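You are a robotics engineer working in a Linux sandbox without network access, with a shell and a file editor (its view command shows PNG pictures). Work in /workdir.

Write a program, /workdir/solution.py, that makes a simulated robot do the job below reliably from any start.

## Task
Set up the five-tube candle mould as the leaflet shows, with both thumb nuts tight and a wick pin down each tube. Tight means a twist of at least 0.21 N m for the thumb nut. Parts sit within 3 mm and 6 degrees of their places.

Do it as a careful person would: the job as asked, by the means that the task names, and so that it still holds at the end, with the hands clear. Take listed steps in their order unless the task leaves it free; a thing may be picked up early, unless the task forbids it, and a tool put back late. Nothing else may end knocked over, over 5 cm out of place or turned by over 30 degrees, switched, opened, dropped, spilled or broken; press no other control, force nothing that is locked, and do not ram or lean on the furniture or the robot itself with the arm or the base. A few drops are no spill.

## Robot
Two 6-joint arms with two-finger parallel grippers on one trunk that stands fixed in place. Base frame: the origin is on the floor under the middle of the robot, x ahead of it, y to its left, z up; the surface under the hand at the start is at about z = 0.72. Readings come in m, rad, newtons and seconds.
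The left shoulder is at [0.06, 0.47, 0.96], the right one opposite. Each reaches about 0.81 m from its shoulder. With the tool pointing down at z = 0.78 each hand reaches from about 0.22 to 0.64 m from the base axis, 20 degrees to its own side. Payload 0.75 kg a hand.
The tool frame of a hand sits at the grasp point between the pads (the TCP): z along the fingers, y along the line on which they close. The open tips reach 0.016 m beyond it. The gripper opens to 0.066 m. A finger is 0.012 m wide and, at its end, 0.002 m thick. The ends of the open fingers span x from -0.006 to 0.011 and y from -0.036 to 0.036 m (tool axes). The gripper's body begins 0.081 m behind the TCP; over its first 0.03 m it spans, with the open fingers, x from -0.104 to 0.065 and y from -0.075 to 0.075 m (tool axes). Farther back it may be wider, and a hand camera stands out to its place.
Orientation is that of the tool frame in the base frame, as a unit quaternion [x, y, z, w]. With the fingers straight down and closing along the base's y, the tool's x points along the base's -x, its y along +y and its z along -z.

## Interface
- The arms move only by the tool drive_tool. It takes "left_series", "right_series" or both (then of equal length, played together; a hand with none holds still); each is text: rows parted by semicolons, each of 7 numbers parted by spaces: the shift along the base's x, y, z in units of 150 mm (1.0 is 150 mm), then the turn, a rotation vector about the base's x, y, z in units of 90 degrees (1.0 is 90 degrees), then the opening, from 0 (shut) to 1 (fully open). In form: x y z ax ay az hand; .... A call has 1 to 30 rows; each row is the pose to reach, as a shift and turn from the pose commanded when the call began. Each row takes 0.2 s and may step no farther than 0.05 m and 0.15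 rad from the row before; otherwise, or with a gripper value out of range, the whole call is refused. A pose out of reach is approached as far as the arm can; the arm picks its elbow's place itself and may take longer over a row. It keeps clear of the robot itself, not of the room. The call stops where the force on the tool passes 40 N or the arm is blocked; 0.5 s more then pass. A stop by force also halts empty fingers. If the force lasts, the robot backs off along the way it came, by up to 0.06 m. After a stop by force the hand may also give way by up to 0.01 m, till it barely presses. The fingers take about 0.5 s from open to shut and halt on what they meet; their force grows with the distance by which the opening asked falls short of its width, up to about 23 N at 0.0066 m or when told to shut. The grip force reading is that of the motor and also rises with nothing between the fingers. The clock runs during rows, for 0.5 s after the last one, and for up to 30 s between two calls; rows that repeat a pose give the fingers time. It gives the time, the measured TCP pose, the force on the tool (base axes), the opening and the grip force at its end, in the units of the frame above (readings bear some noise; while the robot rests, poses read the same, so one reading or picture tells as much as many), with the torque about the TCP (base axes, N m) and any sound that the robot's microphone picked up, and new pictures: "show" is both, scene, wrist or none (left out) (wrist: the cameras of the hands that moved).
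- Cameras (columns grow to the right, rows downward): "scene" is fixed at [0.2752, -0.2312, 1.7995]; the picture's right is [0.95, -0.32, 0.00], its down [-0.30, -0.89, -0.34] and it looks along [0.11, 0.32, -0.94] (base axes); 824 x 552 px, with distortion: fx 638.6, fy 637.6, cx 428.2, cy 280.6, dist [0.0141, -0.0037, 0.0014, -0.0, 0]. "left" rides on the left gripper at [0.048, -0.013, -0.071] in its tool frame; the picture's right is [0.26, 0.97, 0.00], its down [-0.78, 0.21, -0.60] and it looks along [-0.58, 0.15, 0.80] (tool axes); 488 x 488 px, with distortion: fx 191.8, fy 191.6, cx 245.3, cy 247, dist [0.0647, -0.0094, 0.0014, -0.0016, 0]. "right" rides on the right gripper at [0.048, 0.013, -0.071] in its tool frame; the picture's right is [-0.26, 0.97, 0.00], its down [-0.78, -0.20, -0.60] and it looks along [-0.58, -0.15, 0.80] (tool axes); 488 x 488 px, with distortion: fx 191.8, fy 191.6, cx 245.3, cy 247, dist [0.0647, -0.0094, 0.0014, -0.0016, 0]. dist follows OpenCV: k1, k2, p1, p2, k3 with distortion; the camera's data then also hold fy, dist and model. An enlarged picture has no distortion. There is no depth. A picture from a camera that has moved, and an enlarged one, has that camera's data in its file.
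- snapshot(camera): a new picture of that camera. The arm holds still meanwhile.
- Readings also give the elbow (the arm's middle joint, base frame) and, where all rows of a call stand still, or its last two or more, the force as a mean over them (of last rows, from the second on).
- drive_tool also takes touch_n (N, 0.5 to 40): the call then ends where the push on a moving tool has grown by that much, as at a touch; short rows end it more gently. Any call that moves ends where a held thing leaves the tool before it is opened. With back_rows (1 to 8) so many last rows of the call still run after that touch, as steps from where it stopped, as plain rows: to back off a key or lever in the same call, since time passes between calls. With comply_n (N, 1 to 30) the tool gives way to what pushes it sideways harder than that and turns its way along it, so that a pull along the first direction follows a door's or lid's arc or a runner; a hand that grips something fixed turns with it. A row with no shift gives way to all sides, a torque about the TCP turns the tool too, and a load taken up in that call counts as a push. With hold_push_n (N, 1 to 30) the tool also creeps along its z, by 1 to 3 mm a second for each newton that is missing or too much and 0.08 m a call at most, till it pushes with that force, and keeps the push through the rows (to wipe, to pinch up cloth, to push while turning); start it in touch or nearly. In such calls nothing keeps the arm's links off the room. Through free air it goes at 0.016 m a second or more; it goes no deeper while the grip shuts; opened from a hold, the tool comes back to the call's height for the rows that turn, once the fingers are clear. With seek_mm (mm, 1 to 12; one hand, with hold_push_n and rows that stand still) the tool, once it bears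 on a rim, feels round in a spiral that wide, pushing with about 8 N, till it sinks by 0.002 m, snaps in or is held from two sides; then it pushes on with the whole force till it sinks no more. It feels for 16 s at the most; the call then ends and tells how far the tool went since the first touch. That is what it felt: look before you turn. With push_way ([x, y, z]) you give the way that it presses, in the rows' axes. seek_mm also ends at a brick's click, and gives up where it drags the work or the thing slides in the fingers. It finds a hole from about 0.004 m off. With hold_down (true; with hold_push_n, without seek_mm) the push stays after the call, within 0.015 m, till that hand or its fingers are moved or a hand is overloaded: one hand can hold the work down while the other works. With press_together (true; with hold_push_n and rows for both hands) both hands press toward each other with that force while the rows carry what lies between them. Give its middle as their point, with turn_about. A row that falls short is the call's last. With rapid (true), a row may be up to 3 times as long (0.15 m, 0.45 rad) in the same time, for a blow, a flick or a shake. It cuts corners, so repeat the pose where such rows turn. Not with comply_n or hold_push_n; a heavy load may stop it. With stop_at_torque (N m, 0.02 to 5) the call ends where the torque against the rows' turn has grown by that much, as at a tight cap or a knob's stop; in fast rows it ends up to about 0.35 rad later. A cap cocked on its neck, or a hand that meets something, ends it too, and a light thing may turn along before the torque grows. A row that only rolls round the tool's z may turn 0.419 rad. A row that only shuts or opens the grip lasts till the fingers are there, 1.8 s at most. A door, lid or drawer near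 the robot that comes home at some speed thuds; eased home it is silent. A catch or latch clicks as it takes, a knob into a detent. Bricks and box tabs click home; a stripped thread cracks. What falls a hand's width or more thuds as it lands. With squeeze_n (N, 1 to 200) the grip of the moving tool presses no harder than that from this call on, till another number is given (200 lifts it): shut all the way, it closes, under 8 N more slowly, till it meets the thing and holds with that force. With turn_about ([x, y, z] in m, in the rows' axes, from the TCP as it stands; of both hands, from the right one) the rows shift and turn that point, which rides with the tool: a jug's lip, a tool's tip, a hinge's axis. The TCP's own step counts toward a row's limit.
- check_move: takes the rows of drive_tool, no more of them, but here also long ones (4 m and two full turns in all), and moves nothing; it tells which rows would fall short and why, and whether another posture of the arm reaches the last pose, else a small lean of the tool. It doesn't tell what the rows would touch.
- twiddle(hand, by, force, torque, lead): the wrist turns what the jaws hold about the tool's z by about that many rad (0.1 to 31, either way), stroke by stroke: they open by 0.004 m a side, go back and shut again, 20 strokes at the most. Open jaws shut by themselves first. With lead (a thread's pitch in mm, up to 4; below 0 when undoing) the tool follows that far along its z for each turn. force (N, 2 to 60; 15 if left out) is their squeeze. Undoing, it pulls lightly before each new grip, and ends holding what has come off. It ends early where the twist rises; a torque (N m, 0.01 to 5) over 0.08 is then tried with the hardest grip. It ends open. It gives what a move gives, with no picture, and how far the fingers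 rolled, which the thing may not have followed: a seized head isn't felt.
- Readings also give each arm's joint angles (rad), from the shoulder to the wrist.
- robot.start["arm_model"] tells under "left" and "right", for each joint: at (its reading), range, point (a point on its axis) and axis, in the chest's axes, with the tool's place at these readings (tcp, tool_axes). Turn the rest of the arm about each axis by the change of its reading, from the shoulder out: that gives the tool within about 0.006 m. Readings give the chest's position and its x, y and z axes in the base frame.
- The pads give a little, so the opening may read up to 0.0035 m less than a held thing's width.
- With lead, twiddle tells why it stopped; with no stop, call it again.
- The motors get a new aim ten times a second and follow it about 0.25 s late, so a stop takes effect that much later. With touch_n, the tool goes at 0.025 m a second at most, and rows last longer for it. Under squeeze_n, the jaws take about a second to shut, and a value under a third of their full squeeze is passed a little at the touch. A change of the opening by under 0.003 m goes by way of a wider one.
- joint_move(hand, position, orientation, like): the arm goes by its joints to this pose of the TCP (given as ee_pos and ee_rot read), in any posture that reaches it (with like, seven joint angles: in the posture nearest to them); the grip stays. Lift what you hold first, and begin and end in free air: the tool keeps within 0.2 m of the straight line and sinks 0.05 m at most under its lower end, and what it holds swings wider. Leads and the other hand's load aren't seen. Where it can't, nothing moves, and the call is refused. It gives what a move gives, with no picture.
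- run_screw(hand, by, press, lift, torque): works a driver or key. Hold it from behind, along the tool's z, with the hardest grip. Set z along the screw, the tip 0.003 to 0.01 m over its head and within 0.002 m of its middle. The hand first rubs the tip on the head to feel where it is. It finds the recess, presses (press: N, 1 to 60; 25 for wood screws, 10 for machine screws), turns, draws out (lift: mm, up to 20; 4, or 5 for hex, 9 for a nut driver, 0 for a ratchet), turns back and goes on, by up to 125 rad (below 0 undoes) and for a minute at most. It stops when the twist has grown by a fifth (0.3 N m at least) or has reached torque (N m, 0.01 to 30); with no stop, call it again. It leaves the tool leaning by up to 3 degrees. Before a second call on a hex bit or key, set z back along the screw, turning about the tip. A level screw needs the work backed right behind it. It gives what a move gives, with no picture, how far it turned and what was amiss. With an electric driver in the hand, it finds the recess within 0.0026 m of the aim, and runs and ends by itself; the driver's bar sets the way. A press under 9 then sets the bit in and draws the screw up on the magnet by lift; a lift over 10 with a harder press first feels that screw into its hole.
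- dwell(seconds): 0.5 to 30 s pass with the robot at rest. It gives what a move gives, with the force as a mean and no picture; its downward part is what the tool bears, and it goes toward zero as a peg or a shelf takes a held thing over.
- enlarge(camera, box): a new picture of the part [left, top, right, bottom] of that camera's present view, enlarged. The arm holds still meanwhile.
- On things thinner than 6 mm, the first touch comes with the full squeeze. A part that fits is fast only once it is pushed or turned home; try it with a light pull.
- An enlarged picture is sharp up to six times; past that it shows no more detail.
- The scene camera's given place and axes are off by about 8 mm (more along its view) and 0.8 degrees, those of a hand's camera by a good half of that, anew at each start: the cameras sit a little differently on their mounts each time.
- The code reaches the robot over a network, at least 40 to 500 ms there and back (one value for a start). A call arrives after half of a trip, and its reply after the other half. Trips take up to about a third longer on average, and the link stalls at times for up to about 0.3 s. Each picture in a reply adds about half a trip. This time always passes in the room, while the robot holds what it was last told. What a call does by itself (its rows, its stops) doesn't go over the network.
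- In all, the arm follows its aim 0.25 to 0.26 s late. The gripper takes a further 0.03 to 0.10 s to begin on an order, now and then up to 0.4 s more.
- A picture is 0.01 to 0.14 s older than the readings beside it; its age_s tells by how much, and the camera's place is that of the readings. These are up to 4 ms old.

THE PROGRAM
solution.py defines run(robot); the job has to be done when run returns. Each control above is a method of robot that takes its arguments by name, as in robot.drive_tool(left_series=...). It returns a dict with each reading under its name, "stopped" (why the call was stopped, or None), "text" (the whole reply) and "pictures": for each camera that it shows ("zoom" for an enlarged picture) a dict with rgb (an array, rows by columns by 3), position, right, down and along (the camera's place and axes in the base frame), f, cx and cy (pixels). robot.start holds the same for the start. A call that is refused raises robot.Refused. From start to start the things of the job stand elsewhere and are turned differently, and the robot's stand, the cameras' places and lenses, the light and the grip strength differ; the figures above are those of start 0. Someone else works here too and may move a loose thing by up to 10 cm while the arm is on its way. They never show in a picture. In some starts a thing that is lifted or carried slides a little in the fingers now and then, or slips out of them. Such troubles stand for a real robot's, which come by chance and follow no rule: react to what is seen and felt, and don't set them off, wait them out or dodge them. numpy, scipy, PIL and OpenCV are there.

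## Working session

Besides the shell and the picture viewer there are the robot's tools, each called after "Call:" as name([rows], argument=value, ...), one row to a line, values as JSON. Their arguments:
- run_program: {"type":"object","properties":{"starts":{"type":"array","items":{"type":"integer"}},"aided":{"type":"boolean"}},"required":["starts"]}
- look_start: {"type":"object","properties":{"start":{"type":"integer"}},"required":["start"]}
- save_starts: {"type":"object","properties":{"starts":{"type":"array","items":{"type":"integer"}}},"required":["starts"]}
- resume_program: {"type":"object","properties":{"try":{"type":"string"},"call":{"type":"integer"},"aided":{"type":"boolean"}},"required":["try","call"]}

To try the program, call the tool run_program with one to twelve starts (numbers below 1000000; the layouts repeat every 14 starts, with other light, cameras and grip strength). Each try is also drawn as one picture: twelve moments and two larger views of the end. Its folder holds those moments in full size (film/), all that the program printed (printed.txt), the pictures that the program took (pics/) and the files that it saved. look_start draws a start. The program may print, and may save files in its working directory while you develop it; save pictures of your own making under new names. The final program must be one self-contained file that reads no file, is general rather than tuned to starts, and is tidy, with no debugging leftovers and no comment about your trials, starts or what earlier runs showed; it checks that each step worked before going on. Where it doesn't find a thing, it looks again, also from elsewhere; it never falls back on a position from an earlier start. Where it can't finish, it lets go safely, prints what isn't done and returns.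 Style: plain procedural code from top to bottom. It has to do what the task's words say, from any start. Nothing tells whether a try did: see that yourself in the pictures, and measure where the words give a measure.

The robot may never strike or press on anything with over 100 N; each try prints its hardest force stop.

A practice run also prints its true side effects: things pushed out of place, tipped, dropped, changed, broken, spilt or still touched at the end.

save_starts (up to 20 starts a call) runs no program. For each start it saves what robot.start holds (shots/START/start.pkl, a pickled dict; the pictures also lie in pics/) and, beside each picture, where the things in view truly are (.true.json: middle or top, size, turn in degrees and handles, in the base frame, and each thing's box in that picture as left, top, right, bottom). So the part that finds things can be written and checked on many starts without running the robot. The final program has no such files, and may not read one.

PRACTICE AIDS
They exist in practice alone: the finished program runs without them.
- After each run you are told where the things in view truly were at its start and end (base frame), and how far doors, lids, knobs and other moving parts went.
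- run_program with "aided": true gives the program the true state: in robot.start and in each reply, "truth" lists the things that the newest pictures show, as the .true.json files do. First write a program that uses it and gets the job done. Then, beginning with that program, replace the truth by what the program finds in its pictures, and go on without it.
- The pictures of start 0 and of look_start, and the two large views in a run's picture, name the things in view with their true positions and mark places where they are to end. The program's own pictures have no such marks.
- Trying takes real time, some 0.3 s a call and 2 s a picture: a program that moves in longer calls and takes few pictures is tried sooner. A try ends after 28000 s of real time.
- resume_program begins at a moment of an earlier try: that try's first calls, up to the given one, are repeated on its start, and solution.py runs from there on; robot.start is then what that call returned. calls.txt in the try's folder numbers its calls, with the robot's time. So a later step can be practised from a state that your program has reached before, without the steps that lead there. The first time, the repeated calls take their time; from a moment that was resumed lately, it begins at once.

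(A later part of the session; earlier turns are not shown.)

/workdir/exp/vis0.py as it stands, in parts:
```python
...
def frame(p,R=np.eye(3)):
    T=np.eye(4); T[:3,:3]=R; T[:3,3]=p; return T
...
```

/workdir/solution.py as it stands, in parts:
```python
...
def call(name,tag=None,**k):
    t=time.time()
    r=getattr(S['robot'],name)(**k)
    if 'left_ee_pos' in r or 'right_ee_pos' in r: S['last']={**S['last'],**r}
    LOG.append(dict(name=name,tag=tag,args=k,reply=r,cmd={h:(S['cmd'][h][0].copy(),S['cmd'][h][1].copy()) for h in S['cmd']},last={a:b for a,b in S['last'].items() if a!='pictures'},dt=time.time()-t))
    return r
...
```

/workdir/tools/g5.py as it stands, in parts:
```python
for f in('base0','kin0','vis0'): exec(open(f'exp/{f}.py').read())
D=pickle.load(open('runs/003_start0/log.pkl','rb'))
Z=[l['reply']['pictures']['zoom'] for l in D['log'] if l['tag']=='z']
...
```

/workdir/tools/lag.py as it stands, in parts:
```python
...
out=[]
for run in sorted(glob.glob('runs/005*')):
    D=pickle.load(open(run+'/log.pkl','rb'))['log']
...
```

View /workdir/v/a.jpg

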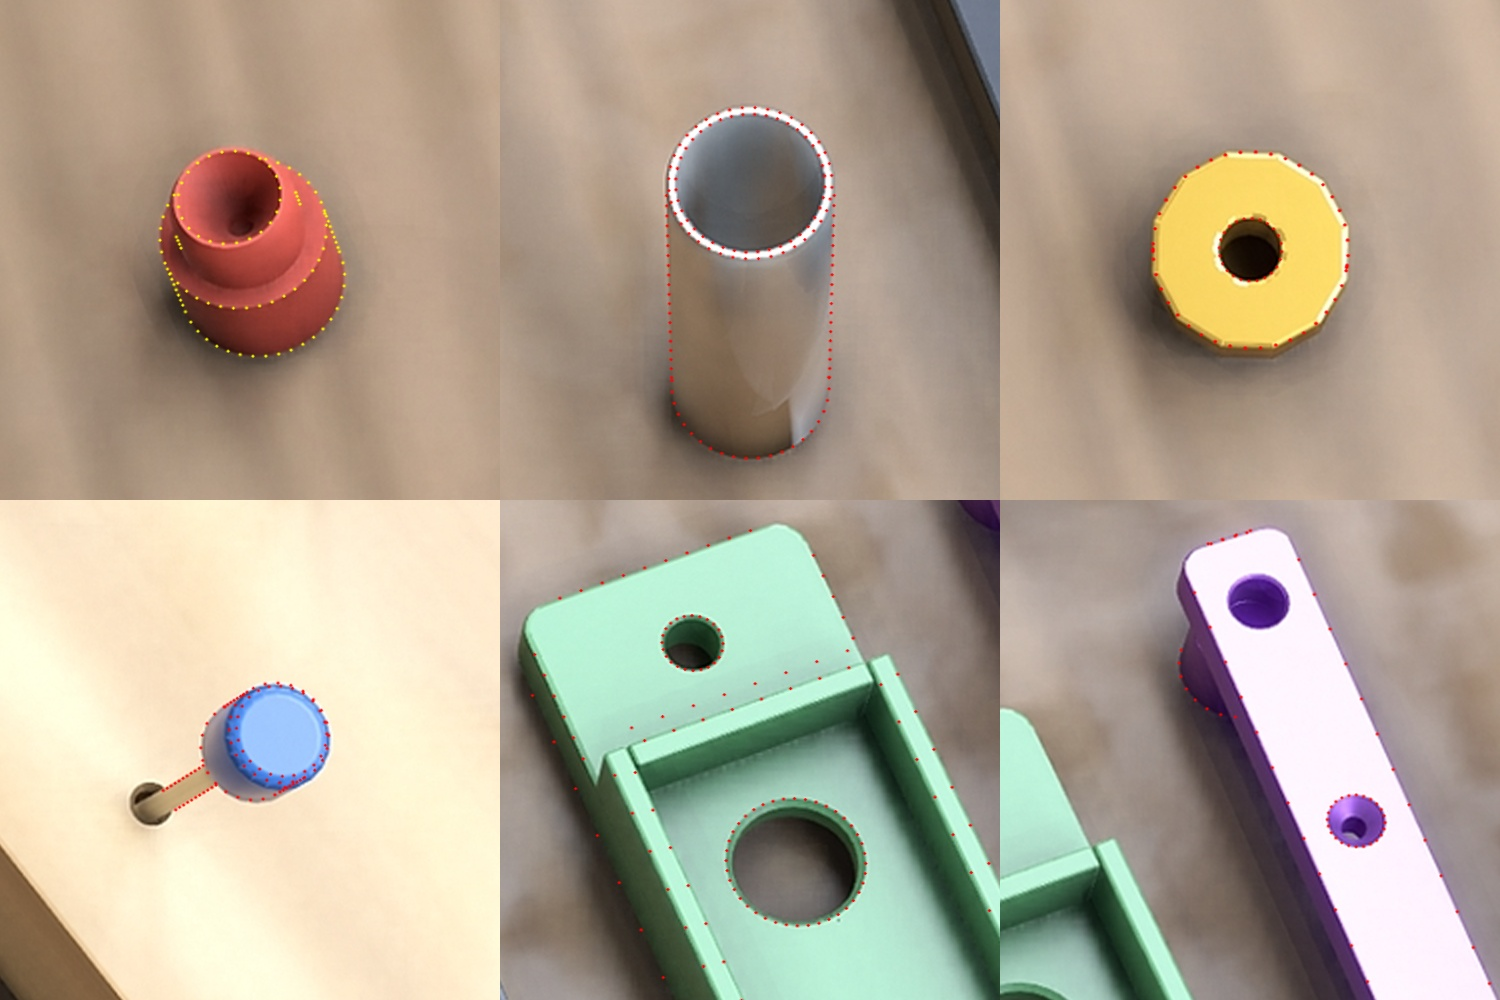

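```bash
cd /workdir; mkdir -p src
cat > build.sh <<'E'
#!/bin/bash
cd /workdir
if [ "$1" = dev ]; then shift; cat src/*.py tools/dev.py "$@" > solution.py; else cat src/*.py > solution.py; fi
python3 -m py_compile solution.py && wc -l solution.py
E
chmod +x build.sh
cat > src/10_core.py <<'E'
"""Set up the five-tube candle mould: seals, tubes, trough, wick bar, thumb nuts, wick pins.

The program calibrates both arms and all cameras on the mould base, finds each part by fitting
its edges to the pictures, and sets it in under the eye of the hand's camera.
Lengths are in mm, angles in rad, and poses are 4 x 4 matrices in the robot's base frame.
"""
import cv2
import numpy as np
from numpy.linalg import inv, norm
from scipy.ndimage import maximum_filter
from scipy.optimize import least_squares
from scipy.spatial import ConvexHull
from scipy.spatial.transform import Rotation

DEG = np.pi / 180
HANDS = ("left", "right")
SIDE = {"left": -1, "right": 1}
FULL_GAP = 66.0

WORLD = {}   # the robot, its last readings, the table height, the scene camera's correction
ARM = {}     # for each hand: link lengths, calibration, what it was last told, what it holds
THINGS = []  # what is on the table: dicts with kind, pose and, once set in, slot


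# ---------------------------------------------------------------- poses

def shift(x=0.0, y=0.0, z=0.0):
    p = np.stack(np.broadcast_arrays(x, y, z), -1)
    T = np.tile(np.eye(4), p.shape[:-1] + (1, 1))
    T[..., :3, 3] = p
    return T


def turn(axis, angle):
    i, j = {"x": (1, 2), "y": (2, 0), "z": (0, 1)}[axis]
    T = np.tile(np.eye(4), np.shape(angle) + (1, 1))
    T[..., i, i] = T[..., j, j] = np.cos(angle)
    T[..., j, i] = np.sin(angle)
    T[..., i, j] = -np.sin(angle)
    return T


def to_pose(x):
    """Pose from a shift and a rotation vector."""
    T = shift(*x[:3])
    T[:3, :3] = Rotation.from_rotvec(x[3:6]).as_matrix()
    return T


def to_vector(T):
    return np.r_[T[:3, 3], Rotation.from_matrix(T[:3, :3]).as_rotvec()]


def apply(T, points):
    return np.asarray(points, float) @ T[:3, :3].T + T[:3, 3]


def adjoint(T):
    A = np.zeros((6, 6))
    A[:3, :3] = A[3:, 3:] = T[:3, :3]
    A[:3, 3:] = np.cross(T[:3, 3], T[:3, :3].T).T
    return A


def spread(x, y, z, about_x, about_y, about_z, frame=np.eye(4)):
    """Covariance of a pose from deviations in mm and degrees, taken in a frame given in the part's own."""
    A = adjoint(frame) * [x, y, z, about_x * DEG, about_y * DEG, about_z * DEG]
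    return A @ A.T


def yaw_of(T):
    return np.arctan2(T[1, 0], T[0, 0])


def lean_of(T):
    return np.arccos(np.clip(T[2, 2], -1, 1))


def upright(T):
    return shift(*T[:3, 3]) @ turn("z", yaw_of(T))


# ---------------------------------------------------------------- kinematics

LINK_TO_TOOL = turn("y", np.pi / 2)
JOINT_LOW = np.array([-0.9, -0.9, 0.42, -1.6, 0.22, -2.95])
JOINT_HIGH = np.array([1.8, 1.16, 2.6, 1.6, 2.1, 2.95])


def links(hand, q):
    """Poses of the elbow, the wrist and the tool for joint angles q[..., 6]."""
    arm, s = ARM[hand], SIDE[hand]
    q = np.moveaxis(np.asarray(q, float), -1, 0)
    elbow = shift(*arm["shoulder"]) @ turn("z", s * q[0]) @ turn("y", q[1] + arm["crook"]) @ shift(z=arm["upper"])
    wrist = elbow @ turn("y", q[2] - arm["crook"] - np.pi / 2) @ shift(x=arm["fore"])
    tool = wrist @ turn("x", s * q[3]) @ turn("y", q[4]) @ turn("x", s * q[5]) @ shift(x=arm["hand"]) @ LINK_TO_TOOL
    return elbow, wrist, tool


def forward(hand, q):
    return links(hand, q)[2]


def inverse(hand, T):
    """Joint angles, elbow up, for tool poses T[..., 4, 4]."""
    arm, s = ARM[hand], SIDE[hand]
    a, b = arm["upper"], arm["fore"]
    w = T[..., :3, 3] - T[..., :3, 2] * arm["hand"] - arm["shoulder"]
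    d = np.clip(norm(w, axis=-1), 50, a + b - 1e-6)
    azimuth = np.arctan2(w[..., 1], w[..., 0])
    rise = np.arctan2(w[..., 2], norm(w[..., :2], axis=-1))
    q1 = np.pi / 2 - rise - np.arccos((a * a + d * d - b * b) / (2 * a * d)) - arm["crook"]
    q2 = np.pi - np.arccos((a * a + b * b - d * d) / (2 * a * b)) + arm["crook"]
    M = turn("y", np.pi / 2 - q1 - q2) @ turn("z", -azimuth) @ T @ LINK_TO_TOOL.T
    return np.stack([s * azimuth, q1, q2, s * np.arctan2(M[..., 1, 0], -M[..., 2, 0]),
                     np.arccos(np.clip(M[..., 0, 0], -1, 1)), s * np.arctan2(M[..., 0, 1], M[..., 0, 2])], -1)


def joint_room(hand, q):
    """How far true joint angles stay inside their range; negative where they leave it."""
    read = q - ARM[hand]["offset"]
    return np.minimum(read - JOINT_LOW, JOINT_HIGH - read).min(-1)


def jacobian(hand, q):
    """Motion of the tool, in its own axes, for a turn of each joint."""
    D = inv(forward(hand, q)) @ forward(hand, q + 1e-5 * np.eye(6))
    return np.array([D[:, 0, 3], D[:, 1, 3], D[:, 2, 3], D[:, 2, 1], D[:, 0, 2], D[:, 1, 0]]) / 1e-5


E
cat > src/20_shapes.py <<'E'
# ---------------------------------------------------------------- shapes of the parts
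# A shape has edges (rows of point and direction), round walls, whose outline depends on the
# viewpoint, and convex solids that hide what lies behind them. Its origin is under its middle.

SOCKETS = (-80, -40, 0, 40, 80)
POSTS = (-120, 120)


def ring(x, z, r, n):
    a = (np.arange(n) + 0.5) * 2 * np.pi / n
    return np.c_[x + r * np.cos(a), r * np.sin(a), np.full(n, z), -np.sin(a), np.cos(a), np.zeros(n)]


def segment(a, b, n):
    a, d = np.array(a, float), np.subtract(b, a)
    return np.c_[a + np.outer((np.arange(n) + 0.5) / n, d), np.tile(d / norm(d), (n, 1))]


def rectangle(x, y, z, corner, n_long, n_short):
    return np.vstack([segment((corner - x, s * y, z), (x - corner, s * y, z), n_long) for s in (1, -1)]
                     + [segment((s * x, corner - y, z), (s * x, y - corner, z), n_short) for s in (1, -1)])


def dodecagon(z, r):
    corners = [(r * np.cos(a), r * np.sin(a), z) for a in (np.arange(13) + 0.5) * np.pi / 6]
    return np.vstack([segment(a, b, 4) for a, b in zip(corners, corners[1:])])


def hull(points):
    return np.unique(ConvexHull(points).equations.round(5), axis=0)


def slab(x0, x1, y0, y1, z0, z1, corner=0.0):
    return hull([(x + sx * a, y + sy * b, z) for x, sx in ((x0, 1), (x1, -1)) for y, sy in ((y0, 1), (y1, -1))
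                 for z in (z0, z1) for a, b in ((corner, 0), (0, corner))])


def cone(x, z0, z1, r0, r1):
    return hull([(x + r * np.cos(a), r * np.sin(a), z) for z, r in ((z0, r0), (z1, r1))
                 for a in np.arange(16) * np.pi / 8])


def shape(edges, walls, solids):
    return {"edges": np.vstack(edges), "walls": walls, "solids": solids}


SHAPES = {
    "base": shape(
        [ring(x, 16, 14.45, 40) for x in SOCKETS] + [ring(x, 102, 7.35, 20) for x in POSTS]
        + [ring(x, 148, 3.0, 16) for x in POSTS]
        + [rectangle(139.55, 39.55, 16, 7, 50, 14), rectangle(140, 40, 0.4, 7, 24, 8)],
        [(x, 18, 100, 7.4, 14) for x in POSTS] + [(x, 104, 146, 3.8, 14) for x in POSTS],
        [slab(-139.5, 139.5, -39.5, 39.5, 0, 16, 4)] + [cone(x, 5, 102, 7.3, 7.3) for x in POSTS]
        + [cone(x, 50, 147, 3.75, 3.75) for x in POSTS]),
    "seal": shape(
        [ring(0, 30, 7.9, 24), ring(0, 17.8, 12.95, 48), ring(0, 0.5, 12.95, 48)],
        [(0, 2, 17, 12.95, 8), (0, 20, 25, 9.9, 4)],
        [cone(0, 0, 17.8, 12.95, 12.95), cone(0, 5, 25, 9.9, 9.9), cone(0, 25, 30, 9.9, 7.9)]),
    "tube": shape(
        [ring(0, 80, 10.65, 40), ring(0, 80, 11.7, 40), ring(0, 0.3, 11.95, 40)],
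        [(0, 2, 78, 11.95, 24)],
        [cone(0, 0, 79.8, 11.9, 11.9)]),
    "trough": shape(
        [ring(x, 10, 10.75, 32) for x in SOCKETS] + [ring(x, 10, 4.75, 24) for x in POSTS]
        + [rectangle(135, 24, 0.4, 6, 30, 8), rectangle(101.7, 23.65, 22, 4, 30, 8), rectangle(99, 20.8, 22, 1, 30, 8)]
        + [segment((s * 134.6, -18, 10), (s * 134.6, 18, 10), 10) for s in (1, -1)]
        + [segment((s * 106, t * 23.65, 10), (s * 129, t * 23.65, 10), 6) for s in (1, -1) for t in (1, -1)],
        [],
        [slab(-134.6, 134.6, -23.6, 23.6, 0, 10, 3), slab(-101.7, 101.7, 20.8, 23.6, 1, 22),
         slab(-101.7, 101.7, -23.6, -20.8, 1, 22), slab(99, 101.7, -22, 22, 1, 22), slab(-101.7, -99, -22, 22, 1, 22)]),
    "bar": shape(
        [ring(x, 22, 4.42, 24) for x in SOCKETS] + [ring(x, 22, 4.75, 24) for x in POSTS]
        + [ring(x, 0.3, 8.95, 20) for x in POSTS] + [rectangle(131.75, 8.72, 22, 4, 50, 5), rectangle(132, 9, 14.3, 4, 24, 2)],
        [],
        [slab(-131.7, 131.7, -8.7, 8.7, 14, 22, 2)] + [cone(x, 0, 15, 8.9, 8.9) for x in POSTS]),
    "nut": shape(
        [ring(0, 12, 4.4, 24), dodecagon(12, 13.6), dodecagon(0.6, 14)],
        [(0, 2, 10, 13.8, 4)],
        [cone(0, 0, 12, 13.4, 13.4)]),
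    "pin": shape(
        [ring(0, 123, 5.2, 16), ring(0, 121.8, 6.4, 24), ring(0, 105.5, 6.3, 24)],
        [(0, 106, 121, 6.4, 8), (0, 55, 104, 1.45, 16)],
        [cone(0, 105, 121.8, 6.25, 6.25)]),
}


def finger_solids(gap):
    solids = []
    for s in (1, -1):
        tip = [(x, s * (gap / 2 + y), 17) for x in (-5, 10) for y in (-0.5, 3)]
        waist = [(x, s * (gap / 2 + y), -32) for x in (-23, 20) for y in (2, 26)]
        root = [(x, s * (gap / 2 + y), z) for x in (-29, 29) for y in (3, 28) for z in (-43, -62)]
        solids += [hull(tip + waist), hull(waist + root)]
    return solids


E
cat > src/30_fit.py <<'E'
# ---------------------------------------------------------------- fitting shapes to pictures
# A picture is a dict with rgb, f, centre, pose (of the camera) and screens (what of the robot is in view).

def project(pic, points):
    Q = apply(inv(pic["pose"]), points)
    return Q[..., :2] / np.maximum(Q[..., 2:], 1.0) * pic["f"] + pic["centre"]


def onto_plane(pic, pixels, z):
    pixels = np.asarray(pixels, float)
    rays = np.concatenate([(pixels - pic["centre"]) / pic["f"], np.ones_like(pixels[..., :1])], -1) @ pic["pose"][:3, :3].T
    eye = pic["pose"][:3, 3]
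    return eye + rays * (z - eye[2]) / np.minimum(rays[..., 2:], -1e-3)


def in_frame(pic, pixels, margin=3):
    return ((pixels > margin) & (pixels < np.array(pic["rgb"].shape[1::-1]) - 1 - margin)).all(-1)


def outline(form, eye):
    edges = [form["edges"]]
    for x, z0, z1, r, n in form["walls"]:
        d = eye[:2] - [x, 0]
        for a in np.arctan2(d[1], d[0]) + np.array([1, -1]) * np.arccos(min(1, r / norm(d))):
            u, v = x + r * np.cos(a), r * np.sin(a)
            edges.append(segment((u, v, z0), (u, v, z1), n))
    return np.vstack(edges)


def hidden(points, eye, solids, margin):
    """Which points have a solid, grown by margin, between them and the eye."""
    out = np.zeros(len(points), bool)
    for planes in solids:
        a = points @ planes[:, :3].T + planes[:, 3] - margin
        b = planes[:, :3] @ eye + planes[:, 3] - margin
        t = a / np.where(a == b, 1e-9, a - b)
        out |= np.where(a > b, t, 0).max(1, initial=0) < np.where(a < b, t, 1).min(1, initial=1)
    return out


def visible_edges(pic, form, T, others=()):
    eye = pic["pose"][:3, 3]
    edges = outline(form, apply(inv(T), eye))
    edges = edges[in_frame(pic, project(pic, apply(T, edges[:, :3])))]
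    edges = edges[~hidden(edges[:, :3], apply(inv(T), eye), form["solids"], -0.15)]
    for pose, solids in pic["screens"] + [(t["pose"], SHAPES[t["kind"]]["solids"]) for t in others]:
        edges = edges[~hidden(apply(inv(pose) @ T, edges[:, :3]), apply(inv(pose), eye), solids, 0.6)]
    return edges


def edge_pixels(pic, edges, T):
    """Where the edge points fall in the picture, and the edges' normals there."""
    at = project(pic, apply(T, edges[:, :3]))
    along = project(pic, apply(T, edges[:, :3] + 0.01 * edges[:, 3:])) - at
    along /= norm(along, axis=1, keepdims=True) + 1e-12
    return at, np.c_[along[:, 1], -along[:, 0]]


def edge_jacobian(pic, edges, T, normals):
    """Motion of the edge points along the given picture directions for a change of the pose."""
    M = inv(pic["pose"]) @ T
    Q = apply(M, edges[:, :3])
    normals = np.broadcast_to(normals, (len(Q), 2))
    g = (np.c_[normals, -(normals * Q[:, :2]).sum(1) / Q[:, 2]] * pic["f"] / Q[:, 2:]) @ M[:3, :3]
    return np.c_[g, np.cross(edges[:, :3], g)]


def edge_candidates(pic, at, normals, reach):
    """Offsets and strengths (0 to 1) of the colour steps along each normal."""
    if "smooth" not in pic:
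        pic["smooth"] = cv2.GaussianBlur(pic["rgb"].astype("f4"), (0, 0), 0.6)
    s = np.arange(-reach - 1, reach + 1.01, 0.5)
    line = at[:, None] + s[None, :, None] * normals[:, None]
    aside = np.c_[-normals[:, 1], normals[:, 0]][:, None]
    colour = sum(cv2.remap(pic["smooth"], (line + k * aside).astype("f4"), None, cv2.INTER_LINEAR,
                           borderMode=cv2.BORDER_REPLICATE) for k in (-1.5, 0, 1.5)) / 3
    slope = norm(colour[:, 2:] - colour[:, :-2], axis=2)
    before, here, after = slope[:, :-2], slope[:, 1:-1], slope[:, 2:]
    peak = (here > before) & (here >= after) & (here > 4)
    offset = s[2:-2] + np.where(peak, 0.25 * (before - after) / np.minimum(before - 2 * here + after, -1e-6), 0)
    return offset, np.where(peak, here / (here + 12), 0)


def refine(pics, form, T, prior, cov, others=(), widths=(3, 2, 1.3, 0.9)):
    """Pull a pose onto the nearest edges. Gives the pose, its score (0 to 1) and what the pictures tell of it."""
    seen = [(pic, visible_edges(pic, form, T, others)) for pic in pics]
    seen = [(pic, edges) for pic, edges in seen if len(edges)]
    count = sum(len(edges) for _, edges in seen)
    if count < 12:
        return {"pose": T, "score": 0.0, "count": count, "info": np.zeros((6, 6))}
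    stiffness = inv(cov)
    for width in widths:
        rows = []
        for pic, edges in seen:
            at, normals = edge_pixels(pic, edges, T)
            rows.append(edge_candidates(pic, at, normals, np.ceil(2.5 * width)) + (edge_jacobian(pic, edges, T, normals),))
        offset, strength, J = (np.vstack(column) for column in zip(*rows))
        x, away = np.zeros(6), to_vector(inv(prior) @ T)
        for _ in range(5):
            match = strength * np.exp(-0.5 * ((offset - (J @ x)[:, None]) / width) ** 2)
            best = (np.arange(count), match.argmax(1))
            weighted = J.T * match[best] / (2 * width) ** 2
            x = np.linalg.solve(weighted @ J + stiffness, weighted @ offset[best] - stiffness @ away)
        T = T @ to_pose(x)
    return {"pose": T, "score": match[best].mean(), "count": count, "info": weighted @ J}


def edge_directions(rgb, blur):
    """For each pixel the doubled angle of its edge as a vector, short where the edge is faint."""
    smooth = cv2.GaussianBlur(rgb.astype("f4"), (0, 0), 0.8)
    gx, gy = cv2.Sobel(smooth, -1, 1, 0) / 8, cv2.Sobel(smooth, -1, 0, 1) / 8
    field = np.dstack([(gx * gx - gy * gy).sum(2), 2 * (gx * gy).sum(2)])
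    return cv2.GaussianBlur(field / (norm(field, axis=2, keepdims=True) + 50), (0, 0), blur)


def fit(pics, form, prior, cov, others=(), draws=24):
    """Search the poses that cov allows about the prior in the first picture, and refine the best in all."""
    pic = pics[0]
    edges = visible_edges(pic, form, prior, others)
    expected = len(edges)
    if expected < 12:
        return refine(pics, form, prior, prior, cov, others)
    edges = edges[::1 + expected // 200]
    slide = np.array([edge_jacobian(pic, edges, prior, axis).mean(0) for axis in np.eye(2)])
    slide_cov = slide @ cov @ slide.T
    gain = cov @ slide.T @ inv(slide_cov)
    reach = np.clip(3.5 * np.sqrt(np.diag(slide_cov)) // 3, 1, 30)
    grid = 3 * np.stack(np.meshgrid(*(np.arange(-r, r + 1) for r in reach)), -1).reshape(-1, 2)
    grid = grid[((grid @ inv(slide_cov + np.eye(2))) * grid).sum(1) < 14]
    at = edge_pixels(pic, edges, prior)[0]
    low = np.maximum(at.min(0) - 3 * reach - 30, 0).astype(int)
    high = (at.max(0) + 3 * reach + 30).astype(int)
    field = edge_directions(pic["rgb"][low[1]:high[1], low[0]:high[0]], 1.8)
    random, root, guesses = np.random.default_rng(0), np.linalg.cholesky(cov), []
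    for i in range(draws):
        x = root @ random.normal(size=6) * min(i / 6, 1.2)
        T = prior @ to_pose(x - gain @ slide @ x)
        at, n = edge_pixels(pic, edges, T)
        found = cv2.remap(field, (grid[:, None] + at - low).astype("f4"), None, cv2.INTER_NEAREST)
        votes = found[..., 0] @ (n[:, 0] ** 2 - n[:, 1] ** 2) + found[..., 1] @ (2 * n[:, 0] * n[:, 1])
        guesses.append((votes.max(), T, at + grid[votes.argmax()]))
    starts = [prior]
    for _, T, target in sorted(guesses, key=lambda g: -g[0])[:max(2, draws // 4)]:
        for _ in range(3):
            J = np.vstack([edge_jacobian(pic, edges, T, axis) for axis in np.eye(2)]) / 8
            miss = (target - project(pic, apply(T, edges[:, :3]))).T.ravel() / 8
            T = T @ to_pose(np.linalg.solve(J.T @ J + inv(cov), J.T @ miss - inv(cov) @ to_vector(inv(prior) @ T)))
        starts.append(T)
    results = [refine([pic], form, T, prior, cov, others, (4, 2.5, 1.5, 1.1)) for T in starts]
    for r in results:
        away = to_vector(inv(prior) @ r["pose"])
        r["merit"] = r["score"] * min(1, r["count"] / expected + 0.1) - 0.002 * away @ inv(cov) @ away
    return refine(pics, form, max(results, key=lambda r: r["merit"])["pose"], prior, cov, others)


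E
cat > tools/off.py <<'E'
import os
os.environ['OMP_NUM_THREADS']=os.environ['OPENBLAS_NUM_THREADS']='1'
import glob,pickle,time,sys,json
exec(compile(''.join(open(f).read() for f in sorted(glob.glob('/workdir/src/*.py'))),'solution.py','exec'))
np.set_printoptions(precision=2,suppress=True,linewidth=200)
def tile(ims,cols):
    ims=list(ims); ims+=[ims[0]*0]*(-len(ims)%cols)
    return np.vstack([np.hstack(ims[i:i+cols]) for i in range(0,len(ims),cols)])
def draw(pic,items,others=(),z=1,col=(0,255,255),im=None):
    if im is None: im=cv2.resize(pic['rgb'][...,::-1],None,fx=z,fy=z,interpolation=cv2.INTER_CUBIC)
    for sh,T in items:
        e=visible_edges(pic,sh,T,others)
        for u in project(pic,apply(T,e[:,:3])): cv2.circle(im,tuple(np.round(((u+.5)*z-.5)*16).astype(int)),12,col,-1,cv2.LINE_AA,4)
    return im
E
cat > src/40_robot.py <<'E'
# ---------------------------------------------------------------- readings and pictures

def call(control, **arguments):
    reply = getattr(WORLD["robot"], control)(**arguments)
    WORLD["readings"].update(reply)
    return reply


def camera_pose(data):
    T = shift(*np.array(data["position"]) * 1000)
    T[:3, :3] = Rotation.from_matrix(np.c_[data["right"], data["down"], data["along"]]).as_matrix()
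    return T


def read_joints(hand):
    """The motors' angles, sharpened by the finer reading of the tool's position."""
    readings = WORLD["readings"]
    q = np.delete(readings[hand + "_joint angles"], 2)
    T = shift(*np.array(readings[hand + "_ee_pos"]) * 1000)
    T[:3, :3] = Rotation.from_quat(readings[hand + "_ee_rot"]).as_matrix()
    weight = np.array([20, 20, 20, 1500, 1500, 1500])
    J = jacobian(hand, q) * weight[:, None]
    return q + np.linalg.solve(J.T @ J + 2500 ** 2 * np.eye(6), J.T @ (to_vector(inv(forward(hand, q)) @ T) * weight))


def joints(hand):
    """The calibrated joint angles."""
    return read_joints(hand) + ARM[hand]["offset"]


def tool_pose(hand):
    return forward(hand, joints(hand))


def finger_gap(hand):
    return WORLD["readings"][hand + "_finger_gap"] * 1000


def set_up(robot):
    start = robot.start
    THINGS.clear()
    WORLD.clear()
    WORLD.update(robot=robot, readings=dict(start), table=720.0, scene=camera_pose(start["pictures"]["scene"]),
                 fixtures=[])
    chest = np.round(start["chest position"], 3) * 1000
    for hand in HANDS:
        model = start["arm_model"][hand]
        shoulder, elbow, wrist, tcp = (np.array(p) * 1000 + chest for p in
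                                       (model["point"][1], model["point"][3], model["point"][5], model["tcp"]))
        upper = elbow - shoulder
        outward = turn("z", SIDE[hand] * model["at"][0])[:3, 0]
        arm = ARM[hand] = {"shoulder": shoulder, "upper": norm(upper), "fore": norm(wrist - elbow),
                           "hand": norm(tcp - wrist), "crook": np.arctan2(upper @ outward, upper[2]) - model["at"][1],
                           "offset": np.zeros(6), "remount": np.eye(4), "gap": FULL_GAP, "held": None, "slack": np.zeros(6)}
        arm["rest"] = read_joints(hand)
        arm["mount"] = inv(forward(hand, arm["rest"])) @ camera_pose(start["pictures"][hand])


def limb(a, b, radius):
    corners = radius * np.array([(x, y, z) for x in (-1, 1) for y in (-1, 1) for z in (-1, 1)])
    return hull(np.vstack([a + corners, b + corners]))


def robot_screens(camera):
    """The parts of the robot that may hide something from a camera, as pairs of pose and solids."""
    screens = []
    for hand in HANDS:
        elbow, wrist, tool = links(hand, joints(hand))
        solids = finger_solids(finger_gap(hand))
        if camera != hand:
            solids += [slab(-36, 36, -78, 78, -102, -68), slab(-106, 0, -24, 24, -135, -78),
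                       slab(0, 68, -27, 27, -98, -68), slab(-40, 30, -32, 32, -230, -100)]
            screens.append((np.eye(4), [limb(elbow[:3, 3], wrist[:3, 3], 36), limb(ARM[hand]["shoulder"], elbow[:3, 3], 40)]))
        screens.append((tool, solids))
    return screens


def enlarged(camera, box):
    data = call("enlarge", camera=camera, box=[int(round(v)) for v in box])["pictures"]["zoom"]
    pic = {"rgb": data["rgb"], "f": data["f"], "centre": np.array([data["cx"], data["cy"]]),
           "pose": WORLD["scene"], "screens": robot_screens(camera)}
    if camera in HANDS:
        arm = ARM[camera]
        pic["read"] = inverse(camera, camera_pose(data) @ inv(arm["mount"]))
        pic["tool"] = forward(camera, pic["read"] + arm["offset"])
        pic["pose"] = pic["tool"] @ arm["remount"] @ arm["mount"]
    return pic


def lens_pixels(camera, points):
    """Where points lie in a camera's plain picture, and that picture's size."""
    lens = WORLD["robot"].start["pictures"][camera]
    pose = WORLD["scene"] if camera == "scene" else tool_pose(camera) @ ARM[camera]["remount"] @ ARM[camera]["mount"]
    Q = apply(inv(pose), points)
    xy = np.clip(Q[:, :2] / np.maximum(Q[:, 2:], 1.0), -1.4, 1.4)
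    k1, k2 = lens.get("dist", (0, 0))[:2]
    r2 = (xy ** 2).sum(1, keepdims=True)
    return xy * (1 + k1 * r2 + k2 * r2 ** 2) * lens["f"] + [lens["cx"], lens["cy"]], np.array(lens["rgb"].shape[1::-1])


def look_at(camera, points, margin):
    """A picture enlarged as far as it still shows the points with margin mm round them."""
    around = margin * np.vstack([np.eye(3), -np.eye(3)])
    pixels, size = lens_pixels(camera, (np.reshape(points, (-1, 1, 3)) + around).reshape(-1, 3))
    pixels = np.clip(pixels, 0, size)
    half = size / 2 * np.clip((np.ptp(pixels, axis=0) / size).max(), 1 / 6, 1.0 if camera == "scene" else 0.72)
    middle = np.clip((pixels.min(0) + pixels.max(0)) / 2, half, size - half)
    return enlarged(camera, np.r_[middle - half, middle + half])


def points_of(kind, T):
    return apply(T, outline(SHAPES[kind], np.array([0.0, 500.0, 0.0]))[:, :3])


def mosaic(camera, points, across):
    """One sharp picture of the points, joined from enlarged tiles."""
    pixels, size = lens_pixels(camera, points)
    span, tiles = size / across * 1.1, []
    for cell in np.unique(pixels * across // size, axis=0):
        if ((cell >= 0) & (cell < across)).all():
            corner = cell / (across - 1) * (size - span)
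            tiles.append(enlarged(camera, np.r_[corner, corner + span]))
    return joined(tiles)


def joined(tiles):
    f = np.mean([t["f"] for t in tiles])
    low = np.min([-t["centre"] * f / t["f"] for t in tiles], 0)
    high = np.max([(t["rgb"].shape[1::-1] - t["centre"]) * f / t["f"] for t in tiles], 0)
    size = tuple(int(v) for v in high - low)
    rgb = np.zeros(size[::-1] + (3,), np.uint8)
    for t in tiles:
        M = np.c_[np.eye(2) * f / t["f"], -t["centre"] * f / t["f"] - low]
        covered = cv2.warpAffine(np.ones(t["rgb"].shape[:2], np.uint8), M, size, flags=cv2.INTER_NEAREST) > 0
        rgb[covered] = cv2.warpAffine(t["rgb"], M, size, flags=cv2.INTER_CUBIC, borderMode=cv2.BORDER_REPLICATE)[covered]
    return dict(tiles[-1], rgb=rgb, f=f, centre=-low)


E
cat > tools/mk_mos.py <<'E'
exec(open('tools/off.py').read())
import types
out={}; ims=[]
for run in sorted(glob.glob('runs/004*')+glob.glob('runs/005*')):
    D=pickle.load(open(run+'/log.pkl','rb')); set_up(types.SimpleNamespace(start=D['start']))
    tl=[l['reply']['pictures']['zoom'] for l in D['log'] if l['tag']=='tile']
    pic=joined([dict(rgb=d['rgb'],f=d['f'],centre=np.array([d['cx'],d['cy']]),pose=WORLD['scene'],screens=[]) for d in tl])
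    tr=[l for l in D['log'] if l['tag']=='scene'][0]['reply']['truth']
    s=int(run.split('start')[1]); out[s]=(pic,tr)
    X,Y=np.meshgrid(np.arange(900,150,-3.),np.arange(680,-640,-3.),indexing='ij')
    im=cv2.remap(cv2.GaussianBlur(pic['rgb'][...,::-1],(0,0),1.5),project(pic,np.dstack([X,Y,0*X+720])).astype('f4'),None,1); cv2.putText(im,f'{s}/{s%14}',(3,20),0,.7,(0,255,255),2); ims.append(im)
print(ARM['left'])
pickle.dump(out,open('v/mos.pkl','wb')); cv2.imwrite('v/a.jpg',tile(ims,4))
E
python3 tools/mk_mos.py
```

```text
{'shoulder': array([ 60., 470., 960.]), 'upper': np.float64(305.8969434302998), 'fore': np.float64(300.00208332609964), 'hand': np.float64(199.74568831391585), 'crook': np.float64(0.19591363615349328), 'offset': array([0., 0., 0., 0., 0., 0.]), 'remount': array([[1., 0., 0., 0.],
       [0., 1., 0., 0.],
       [0., 0., 1., 0.],
       [0., 0., 0., 1.]]), 'gap': 66.0, 'held': None, 'slack': array([0., 0., 0., 0., 0., 0.]), 'rest': array([0.34, 0.06, 1.62, 0.  , 1.49, 0.34]), 'mount': array([[  0.26,  -0.78,  -0.58,  48.19],
       [  0.97,   0.21,   0.15, -13.29],
       [ -0.  ,  -0.6 ,   0.8 , -70.78],
       [  0.  ,   0.  ,   0.  ,   1.  ]])}
```

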